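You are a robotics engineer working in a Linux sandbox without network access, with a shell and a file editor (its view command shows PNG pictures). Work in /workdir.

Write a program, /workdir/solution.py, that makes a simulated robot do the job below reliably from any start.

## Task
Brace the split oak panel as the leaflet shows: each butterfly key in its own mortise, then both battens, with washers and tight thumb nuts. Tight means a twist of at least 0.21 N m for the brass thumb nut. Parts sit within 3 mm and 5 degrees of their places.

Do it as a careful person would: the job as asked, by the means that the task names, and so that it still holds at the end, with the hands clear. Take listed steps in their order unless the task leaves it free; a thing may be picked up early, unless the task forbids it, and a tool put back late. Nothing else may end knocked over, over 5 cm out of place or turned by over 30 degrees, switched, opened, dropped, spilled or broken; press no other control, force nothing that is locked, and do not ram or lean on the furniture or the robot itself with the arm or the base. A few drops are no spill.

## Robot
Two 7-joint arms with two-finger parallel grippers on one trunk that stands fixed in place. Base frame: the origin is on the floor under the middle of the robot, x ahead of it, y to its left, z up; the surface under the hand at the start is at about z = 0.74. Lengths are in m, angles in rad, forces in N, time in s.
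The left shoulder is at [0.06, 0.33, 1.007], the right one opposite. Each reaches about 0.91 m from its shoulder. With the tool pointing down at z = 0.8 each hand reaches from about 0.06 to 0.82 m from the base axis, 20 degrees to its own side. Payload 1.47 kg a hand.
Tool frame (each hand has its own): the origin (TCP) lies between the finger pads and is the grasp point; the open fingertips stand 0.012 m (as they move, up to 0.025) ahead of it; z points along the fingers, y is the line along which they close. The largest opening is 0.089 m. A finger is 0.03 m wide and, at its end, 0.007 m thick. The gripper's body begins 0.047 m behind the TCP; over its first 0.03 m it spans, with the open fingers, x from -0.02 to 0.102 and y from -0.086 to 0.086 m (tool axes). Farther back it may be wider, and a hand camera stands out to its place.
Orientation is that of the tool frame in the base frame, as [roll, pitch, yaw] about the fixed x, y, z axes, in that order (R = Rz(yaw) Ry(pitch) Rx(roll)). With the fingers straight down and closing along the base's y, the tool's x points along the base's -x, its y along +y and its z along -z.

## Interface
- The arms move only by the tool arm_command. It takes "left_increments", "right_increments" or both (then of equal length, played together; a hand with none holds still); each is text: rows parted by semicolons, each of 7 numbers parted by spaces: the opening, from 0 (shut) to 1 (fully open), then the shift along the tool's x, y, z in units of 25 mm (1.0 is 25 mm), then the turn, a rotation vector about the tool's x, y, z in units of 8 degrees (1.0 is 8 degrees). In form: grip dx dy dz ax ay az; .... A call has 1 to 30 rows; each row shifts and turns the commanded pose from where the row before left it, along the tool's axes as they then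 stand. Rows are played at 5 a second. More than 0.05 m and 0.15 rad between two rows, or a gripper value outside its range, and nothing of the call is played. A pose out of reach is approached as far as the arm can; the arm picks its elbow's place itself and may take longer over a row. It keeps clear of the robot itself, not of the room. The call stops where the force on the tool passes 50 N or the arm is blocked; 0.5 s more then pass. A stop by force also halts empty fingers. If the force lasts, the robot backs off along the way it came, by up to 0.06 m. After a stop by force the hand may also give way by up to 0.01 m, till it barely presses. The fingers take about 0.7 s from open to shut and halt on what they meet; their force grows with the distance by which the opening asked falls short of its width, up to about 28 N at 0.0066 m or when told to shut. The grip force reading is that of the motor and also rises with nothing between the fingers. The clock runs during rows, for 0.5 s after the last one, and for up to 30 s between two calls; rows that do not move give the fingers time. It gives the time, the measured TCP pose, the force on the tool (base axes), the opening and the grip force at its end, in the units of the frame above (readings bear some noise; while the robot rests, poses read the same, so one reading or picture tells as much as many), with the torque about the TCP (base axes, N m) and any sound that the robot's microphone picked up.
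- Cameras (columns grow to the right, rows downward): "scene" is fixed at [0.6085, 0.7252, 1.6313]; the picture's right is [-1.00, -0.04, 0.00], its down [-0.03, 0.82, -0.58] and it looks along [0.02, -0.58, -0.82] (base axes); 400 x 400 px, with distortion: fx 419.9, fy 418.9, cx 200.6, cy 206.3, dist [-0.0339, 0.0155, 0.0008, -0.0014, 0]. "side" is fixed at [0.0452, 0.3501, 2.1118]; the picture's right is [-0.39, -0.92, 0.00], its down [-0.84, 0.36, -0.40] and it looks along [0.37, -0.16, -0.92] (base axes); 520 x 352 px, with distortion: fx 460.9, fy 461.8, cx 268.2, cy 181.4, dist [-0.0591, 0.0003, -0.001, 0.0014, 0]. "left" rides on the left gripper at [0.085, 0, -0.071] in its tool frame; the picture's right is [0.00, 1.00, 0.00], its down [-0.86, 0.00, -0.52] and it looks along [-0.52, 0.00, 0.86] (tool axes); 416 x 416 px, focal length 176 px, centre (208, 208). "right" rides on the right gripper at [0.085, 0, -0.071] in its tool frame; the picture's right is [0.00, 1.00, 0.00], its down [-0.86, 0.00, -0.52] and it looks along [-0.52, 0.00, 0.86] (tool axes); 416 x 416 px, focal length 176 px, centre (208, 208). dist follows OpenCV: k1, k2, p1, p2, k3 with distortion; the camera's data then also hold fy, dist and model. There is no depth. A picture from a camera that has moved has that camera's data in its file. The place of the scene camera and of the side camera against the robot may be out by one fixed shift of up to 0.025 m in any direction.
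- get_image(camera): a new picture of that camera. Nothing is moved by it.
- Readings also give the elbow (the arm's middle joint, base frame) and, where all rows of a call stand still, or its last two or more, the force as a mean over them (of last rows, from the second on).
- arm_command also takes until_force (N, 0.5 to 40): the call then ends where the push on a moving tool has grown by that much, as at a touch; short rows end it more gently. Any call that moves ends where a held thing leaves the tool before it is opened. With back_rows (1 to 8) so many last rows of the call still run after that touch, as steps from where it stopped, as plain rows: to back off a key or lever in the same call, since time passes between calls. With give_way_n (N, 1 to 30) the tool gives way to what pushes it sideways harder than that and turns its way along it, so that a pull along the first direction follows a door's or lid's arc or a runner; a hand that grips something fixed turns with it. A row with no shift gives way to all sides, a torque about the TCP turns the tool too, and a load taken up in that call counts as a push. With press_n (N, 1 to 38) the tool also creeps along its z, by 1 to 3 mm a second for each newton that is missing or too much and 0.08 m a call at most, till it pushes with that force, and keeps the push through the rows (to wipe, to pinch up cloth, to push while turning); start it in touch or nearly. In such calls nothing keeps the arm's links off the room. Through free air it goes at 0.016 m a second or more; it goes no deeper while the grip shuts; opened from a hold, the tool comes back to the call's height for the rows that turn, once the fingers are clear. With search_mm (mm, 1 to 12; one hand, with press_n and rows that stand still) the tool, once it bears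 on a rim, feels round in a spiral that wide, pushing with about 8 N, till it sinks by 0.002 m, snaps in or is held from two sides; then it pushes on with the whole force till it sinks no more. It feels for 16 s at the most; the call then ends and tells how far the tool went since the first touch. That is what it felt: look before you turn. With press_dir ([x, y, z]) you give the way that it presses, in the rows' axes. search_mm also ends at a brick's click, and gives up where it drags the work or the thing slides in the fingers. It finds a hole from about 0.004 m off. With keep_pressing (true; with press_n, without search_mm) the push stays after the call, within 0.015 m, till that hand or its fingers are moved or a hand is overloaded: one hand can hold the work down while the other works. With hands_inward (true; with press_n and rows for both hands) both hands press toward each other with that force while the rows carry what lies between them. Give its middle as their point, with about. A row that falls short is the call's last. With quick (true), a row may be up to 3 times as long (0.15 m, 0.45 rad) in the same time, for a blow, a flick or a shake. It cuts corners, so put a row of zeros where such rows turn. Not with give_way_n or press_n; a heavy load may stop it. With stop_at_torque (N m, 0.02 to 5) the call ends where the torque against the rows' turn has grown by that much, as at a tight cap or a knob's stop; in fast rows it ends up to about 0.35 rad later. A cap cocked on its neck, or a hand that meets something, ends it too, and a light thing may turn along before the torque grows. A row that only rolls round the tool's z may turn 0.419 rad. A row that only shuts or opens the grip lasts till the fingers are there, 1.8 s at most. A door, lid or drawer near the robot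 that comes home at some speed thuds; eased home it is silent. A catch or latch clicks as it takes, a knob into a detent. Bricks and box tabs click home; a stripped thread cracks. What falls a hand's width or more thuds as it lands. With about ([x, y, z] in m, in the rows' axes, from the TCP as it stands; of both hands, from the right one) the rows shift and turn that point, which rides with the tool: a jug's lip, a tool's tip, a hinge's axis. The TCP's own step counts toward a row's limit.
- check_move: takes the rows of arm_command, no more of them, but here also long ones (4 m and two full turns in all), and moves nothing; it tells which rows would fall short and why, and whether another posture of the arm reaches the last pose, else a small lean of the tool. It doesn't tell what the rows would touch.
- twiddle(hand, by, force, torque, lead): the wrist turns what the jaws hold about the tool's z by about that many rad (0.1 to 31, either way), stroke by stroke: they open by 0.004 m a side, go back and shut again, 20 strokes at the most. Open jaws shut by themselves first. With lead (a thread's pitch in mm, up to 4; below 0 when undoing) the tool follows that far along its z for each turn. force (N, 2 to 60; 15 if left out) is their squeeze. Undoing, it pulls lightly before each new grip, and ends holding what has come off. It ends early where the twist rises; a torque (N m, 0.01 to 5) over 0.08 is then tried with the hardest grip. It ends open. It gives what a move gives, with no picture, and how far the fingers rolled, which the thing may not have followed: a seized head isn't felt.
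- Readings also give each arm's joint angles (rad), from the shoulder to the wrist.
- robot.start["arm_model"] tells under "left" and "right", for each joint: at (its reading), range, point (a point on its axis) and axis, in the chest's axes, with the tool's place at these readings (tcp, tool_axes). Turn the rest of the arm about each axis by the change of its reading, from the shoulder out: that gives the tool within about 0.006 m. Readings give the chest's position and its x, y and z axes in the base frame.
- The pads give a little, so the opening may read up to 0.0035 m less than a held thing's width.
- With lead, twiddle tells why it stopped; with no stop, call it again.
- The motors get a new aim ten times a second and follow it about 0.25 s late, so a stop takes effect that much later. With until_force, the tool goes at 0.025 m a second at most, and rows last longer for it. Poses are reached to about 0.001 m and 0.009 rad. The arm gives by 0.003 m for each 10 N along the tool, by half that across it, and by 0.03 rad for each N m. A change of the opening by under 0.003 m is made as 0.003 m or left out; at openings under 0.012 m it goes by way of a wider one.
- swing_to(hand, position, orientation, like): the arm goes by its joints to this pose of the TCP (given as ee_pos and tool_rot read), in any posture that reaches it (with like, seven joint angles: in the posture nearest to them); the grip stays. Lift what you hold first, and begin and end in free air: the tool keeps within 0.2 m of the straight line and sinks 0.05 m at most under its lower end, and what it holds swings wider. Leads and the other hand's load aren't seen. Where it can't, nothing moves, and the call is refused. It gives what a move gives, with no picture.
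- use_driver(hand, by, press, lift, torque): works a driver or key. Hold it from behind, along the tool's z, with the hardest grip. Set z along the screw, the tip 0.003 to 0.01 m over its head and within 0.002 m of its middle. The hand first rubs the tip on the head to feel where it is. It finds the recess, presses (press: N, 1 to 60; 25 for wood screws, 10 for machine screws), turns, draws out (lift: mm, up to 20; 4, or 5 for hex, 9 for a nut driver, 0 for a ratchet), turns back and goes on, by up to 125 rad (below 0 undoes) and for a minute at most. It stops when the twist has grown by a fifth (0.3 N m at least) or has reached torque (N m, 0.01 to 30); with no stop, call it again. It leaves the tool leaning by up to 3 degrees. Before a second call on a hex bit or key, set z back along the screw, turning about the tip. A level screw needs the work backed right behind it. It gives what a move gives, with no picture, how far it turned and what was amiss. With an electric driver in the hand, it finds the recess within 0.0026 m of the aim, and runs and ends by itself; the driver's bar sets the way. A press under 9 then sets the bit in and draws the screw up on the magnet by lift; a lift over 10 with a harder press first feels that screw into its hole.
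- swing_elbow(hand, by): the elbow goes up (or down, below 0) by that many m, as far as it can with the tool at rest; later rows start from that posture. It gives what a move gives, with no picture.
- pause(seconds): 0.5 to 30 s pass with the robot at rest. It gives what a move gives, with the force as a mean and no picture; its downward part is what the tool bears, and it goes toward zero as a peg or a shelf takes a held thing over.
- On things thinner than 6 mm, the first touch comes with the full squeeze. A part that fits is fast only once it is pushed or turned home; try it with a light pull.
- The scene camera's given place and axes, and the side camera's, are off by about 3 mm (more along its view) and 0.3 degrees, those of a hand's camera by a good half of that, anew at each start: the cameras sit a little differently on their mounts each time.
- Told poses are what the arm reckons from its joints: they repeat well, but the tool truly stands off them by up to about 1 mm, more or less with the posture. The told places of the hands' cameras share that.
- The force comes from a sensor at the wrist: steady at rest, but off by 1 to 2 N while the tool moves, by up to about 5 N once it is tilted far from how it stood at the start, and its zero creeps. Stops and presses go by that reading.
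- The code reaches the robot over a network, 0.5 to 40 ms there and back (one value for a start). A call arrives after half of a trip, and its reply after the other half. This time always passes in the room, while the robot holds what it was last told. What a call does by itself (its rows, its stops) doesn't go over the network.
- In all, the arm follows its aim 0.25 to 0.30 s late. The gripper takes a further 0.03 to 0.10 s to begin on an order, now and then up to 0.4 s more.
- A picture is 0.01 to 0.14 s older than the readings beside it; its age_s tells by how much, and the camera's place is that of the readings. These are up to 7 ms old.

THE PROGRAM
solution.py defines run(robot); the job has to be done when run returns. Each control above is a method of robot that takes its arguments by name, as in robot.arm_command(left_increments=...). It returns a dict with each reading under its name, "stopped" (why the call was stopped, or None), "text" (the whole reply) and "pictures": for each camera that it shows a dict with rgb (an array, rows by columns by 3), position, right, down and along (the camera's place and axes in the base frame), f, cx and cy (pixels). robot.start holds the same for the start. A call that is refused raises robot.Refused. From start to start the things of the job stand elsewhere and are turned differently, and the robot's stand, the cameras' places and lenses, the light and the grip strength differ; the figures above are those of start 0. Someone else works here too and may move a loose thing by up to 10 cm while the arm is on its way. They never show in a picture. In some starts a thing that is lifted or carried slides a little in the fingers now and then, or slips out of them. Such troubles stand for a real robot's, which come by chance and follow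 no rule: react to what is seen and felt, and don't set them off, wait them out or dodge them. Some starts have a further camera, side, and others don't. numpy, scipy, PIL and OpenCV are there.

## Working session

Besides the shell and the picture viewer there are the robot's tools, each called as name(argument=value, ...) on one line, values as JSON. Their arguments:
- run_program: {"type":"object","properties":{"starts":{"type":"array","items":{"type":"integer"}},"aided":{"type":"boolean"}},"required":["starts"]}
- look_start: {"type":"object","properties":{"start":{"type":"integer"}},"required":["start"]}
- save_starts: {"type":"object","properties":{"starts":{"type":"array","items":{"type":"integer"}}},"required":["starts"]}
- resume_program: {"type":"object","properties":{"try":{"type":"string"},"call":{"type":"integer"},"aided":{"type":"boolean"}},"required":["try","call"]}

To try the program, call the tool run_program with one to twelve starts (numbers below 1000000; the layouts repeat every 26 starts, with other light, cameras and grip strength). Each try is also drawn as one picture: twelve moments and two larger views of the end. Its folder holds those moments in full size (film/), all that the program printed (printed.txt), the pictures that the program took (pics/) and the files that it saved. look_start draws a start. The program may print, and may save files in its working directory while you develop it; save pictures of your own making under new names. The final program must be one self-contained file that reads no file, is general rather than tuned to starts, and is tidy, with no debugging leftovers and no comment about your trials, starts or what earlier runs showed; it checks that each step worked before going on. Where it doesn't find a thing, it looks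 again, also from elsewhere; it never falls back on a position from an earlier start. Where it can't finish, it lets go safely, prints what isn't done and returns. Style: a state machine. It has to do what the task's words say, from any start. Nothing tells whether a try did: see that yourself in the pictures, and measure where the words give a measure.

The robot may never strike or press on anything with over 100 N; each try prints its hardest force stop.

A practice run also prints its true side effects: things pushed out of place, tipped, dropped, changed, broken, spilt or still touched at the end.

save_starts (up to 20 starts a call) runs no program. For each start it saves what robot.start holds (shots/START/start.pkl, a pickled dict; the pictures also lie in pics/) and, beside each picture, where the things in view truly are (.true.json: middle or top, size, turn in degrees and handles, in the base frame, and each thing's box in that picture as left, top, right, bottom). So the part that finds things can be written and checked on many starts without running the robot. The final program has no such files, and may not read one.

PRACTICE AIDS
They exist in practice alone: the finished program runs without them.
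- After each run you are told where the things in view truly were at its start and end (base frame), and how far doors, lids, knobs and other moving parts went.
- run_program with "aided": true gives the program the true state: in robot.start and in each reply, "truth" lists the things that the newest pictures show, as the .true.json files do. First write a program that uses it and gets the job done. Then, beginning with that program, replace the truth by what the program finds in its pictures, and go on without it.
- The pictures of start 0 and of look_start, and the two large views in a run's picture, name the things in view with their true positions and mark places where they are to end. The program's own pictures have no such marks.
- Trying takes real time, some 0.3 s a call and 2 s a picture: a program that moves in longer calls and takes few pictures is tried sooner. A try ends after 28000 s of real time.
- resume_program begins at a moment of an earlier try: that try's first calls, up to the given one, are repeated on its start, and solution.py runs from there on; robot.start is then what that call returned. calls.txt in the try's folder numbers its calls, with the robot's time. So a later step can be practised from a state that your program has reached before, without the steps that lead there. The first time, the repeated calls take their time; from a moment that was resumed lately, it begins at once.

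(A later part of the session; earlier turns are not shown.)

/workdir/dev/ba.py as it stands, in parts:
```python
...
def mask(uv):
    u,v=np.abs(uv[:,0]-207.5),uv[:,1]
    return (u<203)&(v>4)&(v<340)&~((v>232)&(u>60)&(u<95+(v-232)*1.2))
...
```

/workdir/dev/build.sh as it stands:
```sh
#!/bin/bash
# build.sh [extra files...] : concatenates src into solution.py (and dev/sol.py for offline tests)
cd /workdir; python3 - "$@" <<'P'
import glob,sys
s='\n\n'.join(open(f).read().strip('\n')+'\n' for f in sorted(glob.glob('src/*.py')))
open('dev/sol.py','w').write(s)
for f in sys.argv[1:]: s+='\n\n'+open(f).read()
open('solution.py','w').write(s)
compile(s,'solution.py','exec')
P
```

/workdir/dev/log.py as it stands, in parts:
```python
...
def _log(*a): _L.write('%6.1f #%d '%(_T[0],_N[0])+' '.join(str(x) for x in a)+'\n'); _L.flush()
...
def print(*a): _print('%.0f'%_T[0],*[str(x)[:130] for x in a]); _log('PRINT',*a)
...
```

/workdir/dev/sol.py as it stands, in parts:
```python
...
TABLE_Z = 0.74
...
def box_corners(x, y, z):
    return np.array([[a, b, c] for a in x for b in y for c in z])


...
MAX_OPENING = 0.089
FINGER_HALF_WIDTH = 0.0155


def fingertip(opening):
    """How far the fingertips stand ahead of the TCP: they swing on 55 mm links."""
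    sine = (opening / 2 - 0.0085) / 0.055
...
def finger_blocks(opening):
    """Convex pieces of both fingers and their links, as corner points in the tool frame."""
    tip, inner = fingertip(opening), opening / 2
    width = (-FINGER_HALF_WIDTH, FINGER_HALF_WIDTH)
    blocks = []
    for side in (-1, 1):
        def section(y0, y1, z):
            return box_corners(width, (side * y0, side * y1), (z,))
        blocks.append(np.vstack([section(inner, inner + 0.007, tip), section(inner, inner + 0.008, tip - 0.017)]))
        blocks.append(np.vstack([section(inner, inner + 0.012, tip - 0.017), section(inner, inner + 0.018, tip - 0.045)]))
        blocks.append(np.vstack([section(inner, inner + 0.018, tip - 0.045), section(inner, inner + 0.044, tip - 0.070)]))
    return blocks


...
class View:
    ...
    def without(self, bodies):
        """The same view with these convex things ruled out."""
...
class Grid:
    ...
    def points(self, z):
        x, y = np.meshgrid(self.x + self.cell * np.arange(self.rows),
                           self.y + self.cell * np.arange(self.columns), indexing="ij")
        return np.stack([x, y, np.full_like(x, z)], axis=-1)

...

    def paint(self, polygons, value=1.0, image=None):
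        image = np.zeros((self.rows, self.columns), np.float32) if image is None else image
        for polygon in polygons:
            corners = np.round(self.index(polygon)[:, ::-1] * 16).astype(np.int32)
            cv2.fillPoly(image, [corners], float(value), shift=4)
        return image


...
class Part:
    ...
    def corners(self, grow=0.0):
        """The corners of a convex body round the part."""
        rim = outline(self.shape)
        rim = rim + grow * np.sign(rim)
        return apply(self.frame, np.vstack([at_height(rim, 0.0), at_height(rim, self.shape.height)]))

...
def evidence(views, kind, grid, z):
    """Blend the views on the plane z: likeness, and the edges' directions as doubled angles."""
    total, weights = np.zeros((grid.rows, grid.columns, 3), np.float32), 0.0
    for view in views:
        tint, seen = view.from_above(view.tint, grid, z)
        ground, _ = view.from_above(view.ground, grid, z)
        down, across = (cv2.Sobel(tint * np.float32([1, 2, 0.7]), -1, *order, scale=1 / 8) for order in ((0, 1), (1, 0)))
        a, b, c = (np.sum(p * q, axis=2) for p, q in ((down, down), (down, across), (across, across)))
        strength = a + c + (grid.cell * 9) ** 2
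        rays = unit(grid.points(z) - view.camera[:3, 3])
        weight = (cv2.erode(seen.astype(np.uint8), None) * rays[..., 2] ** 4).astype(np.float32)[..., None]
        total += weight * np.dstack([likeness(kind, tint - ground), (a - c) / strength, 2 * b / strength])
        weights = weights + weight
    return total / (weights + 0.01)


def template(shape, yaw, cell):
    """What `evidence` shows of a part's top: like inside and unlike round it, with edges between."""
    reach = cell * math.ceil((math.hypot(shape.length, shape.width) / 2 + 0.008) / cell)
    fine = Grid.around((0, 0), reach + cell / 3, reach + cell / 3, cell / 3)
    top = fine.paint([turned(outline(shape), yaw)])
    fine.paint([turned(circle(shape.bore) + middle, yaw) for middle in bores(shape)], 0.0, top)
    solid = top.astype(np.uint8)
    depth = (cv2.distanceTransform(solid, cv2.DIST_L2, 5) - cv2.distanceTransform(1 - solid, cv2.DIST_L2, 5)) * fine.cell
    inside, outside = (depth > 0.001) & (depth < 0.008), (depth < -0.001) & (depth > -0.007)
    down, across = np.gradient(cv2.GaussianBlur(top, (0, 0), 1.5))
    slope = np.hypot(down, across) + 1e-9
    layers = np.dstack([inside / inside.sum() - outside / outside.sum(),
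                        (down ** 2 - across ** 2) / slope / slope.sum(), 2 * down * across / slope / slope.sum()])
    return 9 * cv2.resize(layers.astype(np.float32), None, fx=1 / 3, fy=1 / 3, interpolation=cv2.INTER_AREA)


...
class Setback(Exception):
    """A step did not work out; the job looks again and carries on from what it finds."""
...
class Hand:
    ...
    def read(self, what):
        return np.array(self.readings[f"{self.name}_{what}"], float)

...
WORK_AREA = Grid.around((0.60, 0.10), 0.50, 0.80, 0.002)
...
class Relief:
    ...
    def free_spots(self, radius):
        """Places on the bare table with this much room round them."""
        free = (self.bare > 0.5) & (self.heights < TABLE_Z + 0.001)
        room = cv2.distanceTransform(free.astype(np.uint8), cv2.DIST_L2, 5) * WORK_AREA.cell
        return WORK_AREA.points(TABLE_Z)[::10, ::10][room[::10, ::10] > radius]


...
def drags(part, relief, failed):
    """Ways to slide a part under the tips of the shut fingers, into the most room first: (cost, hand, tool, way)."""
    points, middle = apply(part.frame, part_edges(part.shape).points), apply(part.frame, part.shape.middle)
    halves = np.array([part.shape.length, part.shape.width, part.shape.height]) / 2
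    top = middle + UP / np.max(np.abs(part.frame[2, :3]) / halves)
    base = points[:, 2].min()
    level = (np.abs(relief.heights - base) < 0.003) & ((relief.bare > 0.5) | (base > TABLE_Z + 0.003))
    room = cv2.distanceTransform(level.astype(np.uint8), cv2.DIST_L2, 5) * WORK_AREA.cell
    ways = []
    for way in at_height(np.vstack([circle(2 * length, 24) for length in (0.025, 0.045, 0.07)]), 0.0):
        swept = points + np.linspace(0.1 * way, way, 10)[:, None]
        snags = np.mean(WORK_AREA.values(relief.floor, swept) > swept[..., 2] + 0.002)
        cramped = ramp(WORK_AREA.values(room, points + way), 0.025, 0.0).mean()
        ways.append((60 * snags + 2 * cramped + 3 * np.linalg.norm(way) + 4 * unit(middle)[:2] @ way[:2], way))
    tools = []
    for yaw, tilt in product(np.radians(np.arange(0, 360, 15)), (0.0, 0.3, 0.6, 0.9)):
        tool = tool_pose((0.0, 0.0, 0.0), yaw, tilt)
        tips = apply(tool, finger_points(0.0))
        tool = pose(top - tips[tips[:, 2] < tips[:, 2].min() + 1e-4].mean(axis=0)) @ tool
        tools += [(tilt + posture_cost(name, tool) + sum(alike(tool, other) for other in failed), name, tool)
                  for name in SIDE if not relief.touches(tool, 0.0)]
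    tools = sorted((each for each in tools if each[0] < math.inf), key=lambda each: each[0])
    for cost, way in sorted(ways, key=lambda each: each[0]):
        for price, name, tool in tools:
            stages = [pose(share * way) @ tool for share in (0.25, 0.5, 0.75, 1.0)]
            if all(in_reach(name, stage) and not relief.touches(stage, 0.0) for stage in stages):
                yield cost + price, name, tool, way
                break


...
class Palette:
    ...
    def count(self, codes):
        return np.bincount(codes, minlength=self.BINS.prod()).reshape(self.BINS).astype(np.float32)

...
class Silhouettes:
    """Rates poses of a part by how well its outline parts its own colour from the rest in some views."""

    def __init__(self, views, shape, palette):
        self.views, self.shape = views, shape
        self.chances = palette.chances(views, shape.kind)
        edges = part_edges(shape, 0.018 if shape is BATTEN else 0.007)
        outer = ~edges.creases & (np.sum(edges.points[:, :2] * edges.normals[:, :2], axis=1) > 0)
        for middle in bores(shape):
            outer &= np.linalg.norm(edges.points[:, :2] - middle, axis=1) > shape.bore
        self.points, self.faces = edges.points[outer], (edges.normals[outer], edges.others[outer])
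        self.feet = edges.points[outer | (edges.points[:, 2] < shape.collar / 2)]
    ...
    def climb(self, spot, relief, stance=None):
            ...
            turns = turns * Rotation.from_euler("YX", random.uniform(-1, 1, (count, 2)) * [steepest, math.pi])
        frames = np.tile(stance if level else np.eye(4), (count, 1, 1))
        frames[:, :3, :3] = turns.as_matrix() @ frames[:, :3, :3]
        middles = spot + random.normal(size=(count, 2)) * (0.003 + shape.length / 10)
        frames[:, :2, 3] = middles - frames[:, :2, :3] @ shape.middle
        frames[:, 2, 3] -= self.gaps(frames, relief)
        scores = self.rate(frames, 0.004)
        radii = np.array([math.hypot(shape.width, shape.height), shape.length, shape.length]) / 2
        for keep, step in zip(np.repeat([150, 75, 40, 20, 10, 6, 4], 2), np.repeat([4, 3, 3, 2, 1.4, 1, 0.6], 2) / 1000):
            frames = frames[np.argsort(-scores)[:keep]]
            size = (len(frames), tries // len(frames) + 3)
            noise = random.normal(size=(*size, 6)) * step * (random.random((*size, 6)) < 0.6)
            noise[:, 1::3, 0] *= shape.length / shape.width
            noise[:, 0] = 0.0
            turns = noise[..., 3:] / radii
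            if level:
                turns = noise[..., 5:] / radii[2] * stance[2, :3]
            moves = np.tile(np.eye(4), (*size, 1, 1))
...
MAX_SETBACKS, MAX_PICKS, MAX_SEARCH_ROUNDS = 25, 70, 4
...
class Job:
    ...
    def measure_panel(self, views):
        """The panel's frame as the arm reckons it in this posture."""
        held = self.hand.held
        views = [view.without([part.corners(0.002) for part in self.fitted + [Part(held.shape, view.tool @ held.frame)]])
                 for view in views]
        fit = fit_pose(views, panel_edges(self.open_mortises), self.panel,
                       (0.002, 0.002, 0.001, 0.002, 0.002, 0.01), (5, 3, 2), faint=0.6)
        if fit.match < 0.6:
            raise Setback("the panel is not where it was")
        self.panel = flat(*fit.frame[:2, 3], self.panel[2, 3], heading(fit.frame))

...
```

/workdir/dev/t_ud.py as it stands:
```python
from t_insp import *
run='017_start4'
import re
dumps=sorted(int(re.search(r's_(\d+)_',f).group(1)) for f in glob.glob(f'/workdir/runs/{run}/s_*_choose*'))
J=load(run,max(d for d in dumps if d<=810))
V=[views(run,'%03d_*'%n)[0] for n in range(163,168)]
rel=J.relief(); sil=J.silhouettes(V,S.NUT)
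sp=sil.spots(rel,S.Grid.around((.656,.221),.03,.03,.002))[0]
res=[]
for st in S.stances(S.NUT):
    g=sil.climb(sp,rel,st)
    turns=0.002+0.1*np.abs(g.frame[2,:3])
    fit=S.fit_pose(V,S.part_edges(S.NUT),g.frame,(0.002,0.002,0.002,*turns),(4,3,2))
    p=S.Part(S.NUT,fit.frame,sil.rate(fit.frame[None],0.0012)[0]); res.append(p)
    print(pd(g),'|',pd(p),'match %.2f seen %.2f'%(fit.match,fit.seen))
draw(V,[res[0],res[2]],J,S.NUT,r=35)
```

```bash
cd /workdir && cp dev/sol.py /tmp/sol_before.py && python3 - <<'E'
def sub(p,a,b):
    s=open(p).read(); assert s.count(a)==1,(p,a); open(p,'w').write(s.replace(a,b))
sub('src/a_head.py','''    width = (-FINGER_HALF_WIDTH, FINGER_HALF_WIDTH)
    blocks = []
    for side in (-1, 1):
        def section(y0, y1, z):
            return box_corners(width, (side * y0, side * y1), (z,))
        blocks.append(np.vstack([section(inner, inner + 0.007, tip), section(inner, inner + 0.008, tip - 0.017)]))
        blocks.append(np.vstack([section(inner, inner + 0.012, tip - 0.017), section(inner, inner + 0.018, tip - 0.045)]))
        blocks.append(np.vstack([section(inner, inner + 0.018, tip - 0.045), section(inner, inner + 0.044, tip - 0.070)]))
    return blocks
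''','''    width = (-FINGER_HALF_WIDTH, FINGER_HALF_WIDTH)
    return [np.vstack([box_corners(width, (side * inner, side * (inner + thickness)), (tip - back,))
                       for back, thickness in piece]) for side in (-1, 1) for piece in FINGER_PIECES]
''')
sub('src/a_head.py','''FINGER_HALF_WIDTH = 0.0155
''','''FINGER_HALF_WIDTH = 0.0155
FINGER_PIECES = (((0.000, 0.007), (0.017, 0.008)),      # at both ends: how far behind the tip, and how thick
                 ((0.017, 0.012), (0.045, 0.018)),
                 ((0.045, 0.018), (0.070, 0.044)))
''')
sub('src/d_parts.py','''        down, across = (cv2.Sobel(tint * np.float32([1, 2, 0.7]), -1, *order, scale=1 / 8) for order in ((0, 1), (1, 0)))
''','''        down, across = (cv2.Sobel(tint * np.float32([1, 2, 0.7]), -1, *order, scale=1 / 8)
                        for order in ((0, 1), (1, 0)))
''')
sub('src/d_parts.py','''    depth = (cv2.distanceTransform(solid, cv2.DIST_L2, 5) - cv2.distanceTransform(1 - solid, cv2.DIST_L2, 5)) * fine.cell
''','''    depth = fine.depths(solid) - fine.depths(1 - solid)
''')
sub('src/b_view.py','''    def paint(self, polygons, value=1.0, image=None):
''','''    def depths(self, mask):
        """How far inside the mask each cell lies."""
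        return cv2.distanceTransform(mask.astype(np.uint8), cv2.DIST_L2, 5) * self.cell

    def paint(self, polygons, value=1.0, image=None):
''')
sub('src/f_plan.py','''        room = cv2.distanceTransform(free.astype(np.uint8), cv2.DIST_L2, 5) * WORK_AREA.cell
        return WORK_AREA.points(TABLE_Z)[::10, ::10][room[::10, ::10] > radius]
''','''        return WORK_AREA.points(TABLE_Z)[::10, ::10][WORK_AREA.depths(free)[::10, ::10] > radius]
''')
sub('src/f_plan.py','''    room = cv2.distanceTransform(level.astype(np.uint8), cv2.DIST_L2, 5) * WORK_AREA.cell
''','''    room = WORK_AREA.depths(level)
''')
sub('src/f_search.py','''        for keep, step in zip(np.repeat([150, 75, 40, 20, 10, 6, 4], 2), np.repeat([4, 3, 3, 2, 1.4, 1, 0.6], 2) / 1000):
''','''        for (keep, step), _ in product(self.ROUNDS, range(2)):
''')
sub('src/f_search.py','''    """Rates poses of a part by how well its outline parts its own colour from the rest in some views."""
''','''    """Rates poses of a part by how well its outline parts its own colour from the rest in some views."""
    ROUNDS = ((150, 0.004), (75, 0.003), (40, 0.003), (20, 0.002), (10, 0.0014), (6, 0.001), (4, 0.0006))
''')
sub('src/g_job.py','''        views = [view.without([part.corners(0.002) for part in self.fitted + [Part(held.shape, view.tool @ held.frame)]])
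                 for view in views]
''','''        fitted = [part.corners(0.002) for part in self.fitted]
        views = [view.without(fitted + [Part(held.shape, view.tool @ held.frame).corners(0.002)]) for view in views]
''')
E
dev/build.sh dev/log.py; awk 'length>120{print FILENAME":"FNR": "length": "$0}' src/*.py; cd dev; python3 - <<'E'
import sys; sys.path.insert(0,'/tmp')
import numpy as np, sol as S, sol_before as B
for w in (0,.02,.05,.089): print(np.abs(np.array(S.finger_blocks(w))-np.array(B.finger_blocks(w))).max(), end=' ')
for sh,sb in zip((*S.KEYS,S.BATTEN,S.WASHER,S.NUT),(*B.KEYS,B.BATTEN,B.WASHER,B.NUT)): print(np.abs(S.template(sh,.4,.002)-B.template(sb,.4,.002)).max(),end=' ')
E
python3 t_ud.py
```

```text
0.0 0.0 0.0 0.0 0.0 0.0 0.0 0.0 0.0 0.0 0.0 thumb nut [657.5 222.3 748. ] tilt 0 sc 0.67 | thumb nut [657.7 221.9 743.6] tilt 0 sc 0.67 match 0.71 seen 0.21
thumb nut [657.9 221.1 753.9] tilt 90 sc 0.40 | thumb nut [657.6 221.6 750.9] tilt 90 sc 0.47 match 0.37 seen 0.21
thumb nut [657.6 221.9 747.5] tilt 180 sc 0.65 | thumb nut [657.6 221.9 747.9] tilt 180 sc 0.65 match 0.71 seen 0.27
```

```bash
cd /workdir && python3 - <<'E'
p='src/f_search.py'; s=open(p).read()
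s=s.replace('''    ROUNDS = ((150,''','''    # Of each round of improving: how many poses are kept, and by how much they are varied.
    ROUNDS = ((150,''')
open(p,'w').write(s)
E
cat > dev/x_locate.py <<'E'
_fp=find_panel
def find_panel(view):
    r=_fp(view); _log('  find_panel',r is not None and r[:3,3]*1000)
    return None if _JOB[0].setbacks<3 else r
_fit0=Job.fit
def _giveup(self):
    self.setbacks=MAX_SETBACKS; raise Setback('dev: give up while holding')
Job.fit=_giveup
E
dev/build.sh dev/log.py dev/x_locate.py
```

```text
(no output)
```

run_program(starts=[4,6], aided=true)

```text
start 4: the program ran to its end; ended at 162 s after 91 calls; force stops 0; side effects: none; picture: runs/020_start4/film.png
truly, at the start (base frame, m): small butterfly key middle [0.439, -0.216, 0.751], turned 113.0 degrees; large butterfly key middle [0.372, 0.076, 0.751], turned -24.0 degrees; medium butterfly key middle [0.61, 0.321, 0.751], turned 170.0 degrees; extra large butterfly key middle [0.79, -0.265, 0.751], turned -61.0 degrees; pale batten middle [0.537, 0.259, 0.749], turned -91.0 degrees; pale batten middle [0.603, -0.278, 0.749], turned -46.0 degrees; thick white washer middle [0.44, 0.306, 0.744], turned -25.0 degrees; thick white washer middle [0.716, 0.237, 0.744], turned -48.0 degrees; thick white washer middle [0.709, -0.017, 0.744], turned -49.0 degrees; thick white washer middle [0.732, -0.149, 0.744], turned 20.0 degrees; brass thumb nut middle [0.867, 0.281, 0.748], turned 121.0 degrees; brass thumb nut middle [0.72, 0.151, 0.748], turned 58.0 degrees; brass thumb nut middle [0.715, 0.065, 0.748], turned 12.0 degrees; brass thumb nut middle [0.71, -0.282, 0.748], turned 93.0 degrees; split oak panel middle [0.564, 0.025, 0.776], turned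 -90.0 degrees; gilt capital middle [0.384, -0.388, 0.748], turned -90.0 degrees
truly, at the end (base frame, m): small butterfly key middle [0.439, -0.216, 0.751], turned 111.0 degrees; large butterfly key middle [0.372, 0.076, 0.751], turned -24.0 degrees; medium butterfly key middle [0.61, 0.321, 0.751], turned 170.0 degrees; extra large butterfly key middle [0.79, -0.265, 0.751], turned -61.0 degrees; pale batten middle [0.537, 0.259, 0.749], turned -91.0 degrees; pale batten middle [0.603, -0.278, 0.749], turned -46.0 degrees; thick white washer middle [0.44, 0.306, 0.744], turned -25.0 degrees; thick white washer middle [0.716, 0.237, 0.744], turned -48.0 degrees; thick white washer middle [0.709, -0.017, 0.744], turned -49.0 degrees; thick white washer middle [0.732, -0.149, 0.744], turned 20.0 degrees; brass thumb nut middle [0.867, 0.281, 0.748], turned 121.0 degrees; brass thumb nut middle [0.72, 0.151, 0.748], turned 58.0 degrees; brass thumb nut middle [0.715, 0.065, 0.748], turned 12.0 degrees; brass thumb nut middle [0.71, -0.282, 0.748], turned 93.0 degrees; red column middle [0.414, -0.51, 0.79], turned -90.0 degrees; blue column middle [0.469, -0.51, 0.79], turned -90.0 degrees
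6 locate: the panel is not to be seen
22 locate: the panel is not to be seen
40 locate: the panel is not to be seen
152 fit: dev: give up while holding
152 not done: the extra large key
152 not done: the medium key
152 not done: the large key
152 not done: the small key
152 not done: the first batten
152 not done: the second batten
152 not done: the washer on the far stud of the first batten
152 not done: the washer on the near stud of the first batten
152 not done: the washer on the far stud of the second batten
152 not done: the washer on the near stud of the second batten
152 not done: the thumb nut on the far stud of the first batten
152 not done: the thumb nut on the near stud of the first batten
152 not done: the thumb nut on the far stud of the second batten
152 not done: the thumb nut on the near stud of the second batten

start 6: the program ran to its end; ended at 150 s after 87 calls; force stops 0; side effects: none; picture: runs/020_start6/film.png
truly, at the start (base frame, m): small butterfly key middle [0.38, 0.225, 0.751], turned 40.0 degrees; large butterfly key middle [0.581, 0.539, 0.751], turned 65.0 degrees; medium butterfly key middle [0.793, 0.483, 0.751], turned 136.0 degrees; extra large butterfly key middle [0.559, -0.066, 0.751], turned -174.0 degrees; pale batten middle [0.425, 0.49, 0.749], turned 81.0 degrees; pale batten middle [0.574, 0.02, 0.749], turned -92.0 degrees; thick white washer middle [0.734, 0.169, 0.744], turned 135.0 degrees; thick white washer middle [0.604, 0.451, 0.744], turned -72.0 degrees; thick white washer middle [0.507, -0.076, 0.744], turned -49.0 degrees; thick white washer middle [0.731, -0.03, 0.744], turned 35.0 degrees; brass thumb nut middle [0.721, 0.241, 0.748], turned -132.0 degrees; brass thumb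 nut middle [0.701, 0.501, 0.748], turned 118.0 degrees; brass thumb nut middle [0.401, -0.011, 0.748], turned 70.0 degrees; brass thumb nut middle [0.632, -0.105, 0.748], turned -125.0 degrees; gilt capital middle [0.444, -0.188, 0.748], turned -90.0 degrees; gilt capital middle [0.504, -0.188, 0.748], turned -90.0 degrees
truly, at the end (base frame, m): small butterfly key middle [0.38, 0.225, 0.751], turned 40.0 degrees; large butterfly key middle [0.581, 0.539, 0.751], turned 65.0 degrees; medium butterfly key middle [0.793, 0.483, 0.751], turned 136.0 degrees; extra large butterfly key middle [0.559, -0.066, 0.751], turned -174.0 degrees; pale batten middle [0.425, 0.49, 0.749], turned 81.0 degrees; pale batten middle [0.574, 0.02, 0.749], turned -92.0 degrees; thick white washer middle [0.734, 0.169, 0.744], turned 135.0 degrees; thick white washer middle [0.604, 0.451, 0.744], turned -72.0 degrees; thick white washer middle [0.507, -0.076, 0.744], turned -49.0 degrees; thick white washer middle [0.731, -0.03, 0.744], turned 35.0 degrees; brass thumb nut middle [0.721, 0.241, 0.748], turned -132.0 degrees; brass thumb nut middle [0.701, 0.501, 0.748], turned 118.0 degrees; brass thumb nut middle [0.401, -0.011, 0.748], turned 70.0 degrees; brass thumb nut middle [0.632, -0.105, 0.748], turned -125.0 degrees; gilt gable middle [0.349, -0.45, 0.767], turned -90.0 degrees; gilt cornice middle [0.419, -0.51, 0.748], turned -90.0 degrees
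6 locate: the panel is not to be seen
23 locate: the panel is not to be seen
39 locate: the panel is not to be seen
141 fit: dev: give up while holding
141 not done: the extra large key
141 not done: the medium key
141 not done: the large key
141 not done: the small key
141 not done: the first batten
141 not done: the second batten
141 not done: the washer on the far stud of the first batten
141 not done: the washer on the near stud of the first batten
141 not done: the washer on the far stud of the second batten
141 not done: the washer on the near stud of the second batten
141 not done: the thumb nut on the far stud of the first batten
141 not done: the thumb nut on the near stud of the first batten
141 not done: the thumb nut on the far stud of the second batten
141 not done: the thumb nut on the near stud of the second batten
```

```bash
cd /workdir && grep -h "find_panel\|  panel\|MISS" runs/020_start*/log.txt | cut -c1-140; mkdir -p bak/src_021 && cp src/*.py bak/src_021/ && dev/build.sh dev/log.py
```

```text
   5.9 #2   fit find_panel [ 0.6  1.9  0.7  0.3  1.  -0.9] match 1.00 seen 0.95
   5.9 #2   fit find_panel [-0.9 -0.  -0.  -5.8  1.   1.1] match 0.72 seen 0.95
   5.9 #2   find_panel [564.6  25.9 770.7]
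   5.9 #2   fit find_panel [-2.  -2.8  4.1  3.9  2.5  2. ] match 1.00 seen 0.96
   5.9 #2   fit find_panel [ 1.   3.1  2.1 -0.7  3.2  0. ] match 0.74 seen 0.96
   5.9 #2   find_panel [562.   25.2 774.1]
  21.7 #12   fit find_panel [-0.6  0.9  1.8 -0.2 -3.2  0.8] match 1.00 seen 1.00
  21.7 #12   fit find_panel [ 0.7 -0.8  2.5 -2.1  0.5  1. ] match 0.79 seen 1.00
  21.7 #12   find_panel [563.4  24.9 771.8]
  21.7 #12   fit find_panel [-0.3  1.9  4.4 -1.2 -1.9 -0.5] match 1.00 seen 1.00
  21.7 #12   fit find_panel [ 0.4 -1.1  4.6 -5.4  1.8 -0. ] match 0.78 seen 1.00
  21.7 #12   find_panel [563.7  25.9 774.4]
  39.7 #22   fit find_panel [-1.3  1.1  0.7  0.5 -0.8 -0.5] match 1.00 seen 1.00
  39.7 #22   fit find_panel [ 1.4  0.4  0.6 -7.   0.7 -1.1] match 0.78 seen 1.00
  39.7 #22   find_panel [562.7  25.1 770.7]
  39.7 #22   fit find_panel [-0.6  2.3  4.4 -1.7 -0.4  0.2] match 1.00 seen 1.00
  39.7 #22   fit find_panel [ 0.6 -1.6  4.7 -4.6  0.7 -0.1] match 0.80 seen 1.00
  39.7 #22   find_panel [563.4  26.3 774.4]
  56.8 #32   fit find_panel [-2.   1.   1.4 -0.7 -0.9  0.3] match 1.00 seen 1.00
  56.8 #32   fit find_panel [ 2.2 -0.8  2.1 -2.  -0.8  1.6] match 0.80 seen 1.00
  56.8 #32   find_panel [562.   25.  771.4]
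  96.2 #54   panel [563.8  24.9 768.9]
   6.5 #2   fit find_panel [ 0.6  1.  -1.  -2.2  2.4 -1. ] match 1.00 seen 1.00
   6.5 #2   fit find_panel [-0.5  0.9 -1.7 -3.5 -0.7 -1.2] match 0.74 seen 1.00
   6.5 #2   find_panel [564.6 225.  769. ]
   6.5 #2   fit find_panel [-4.2 -3.5  3.8 -0.4 -0.9 -2.4] match 0.99 seen 0.75
   6.5 #2   fit find_panel [ 3.4  3.7  2.5  4.3  6.8 -4.1] match 0.82 seen 0.69
   6.5 #2   find_panel [563.8 224.5 773.8]
  22.6 #12   fit find_panel [-0.7  0.1 -0.1 -1.8 -0.1 -1.9] match 1.00 seen 1.00
  22.6 #12   fit find_panel [ 0.8  1.  -0.  -6.   0.5 -0.7] match 0.79 seen 1.00
  22.6 #12   find_panel [563.3 224.1 769.9]
  22.6 #12   fit find_panel [-0.8 -3.   6.2  3.4  0.7 -1.9] match 1.00 seen 1.00
  22.6 #12   fit find_panel [ 0.8  4.3  5.8 -2.9  1.6 -2. ] match 0.72 seen 1.00
  22.6 #12   find_panel [563.2 225.  776.2]
  39.3 #22   fit find_panel [-0.7  0.2  0.  -1.3 -0.2 -0.5] match 1.00 seen 0.98
  39.3 #22   fit find_panel [ 0.7  1.  -0.2 -5.5  0.7 -0.7] match 0.79 seen 0.97
  39.3 #22   find_panel [563.3 224.2 770. ]
  39.3 #22   fit find_panel [-1.7 -2.6  6.2  4.3  1.4 -0.3] match 1.00 seen 1.00
  39.3 #22   fit find_panel [ 1.8  4.   5.9 -3.6  0.2 -0.4] match 0.75 seen 1.00
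  39.3 #22   find_panel [562.3 225.4 776.2]
  55.6 #32   fit find_panel [-0.4  0.2 -0.2 -1.8  0.5 -2.3] match 1.00 seen 1.00
  55.6 #32   fit find_panel [ 0.5  0.8 -0.1 -5.7 -0.1 -0.2] match 0.80 seen 1.00
  55.6 #32   find_panel [563.6 224.2 769.8]
  94.3 #53   panel [564.4 224.7 770.2]
```

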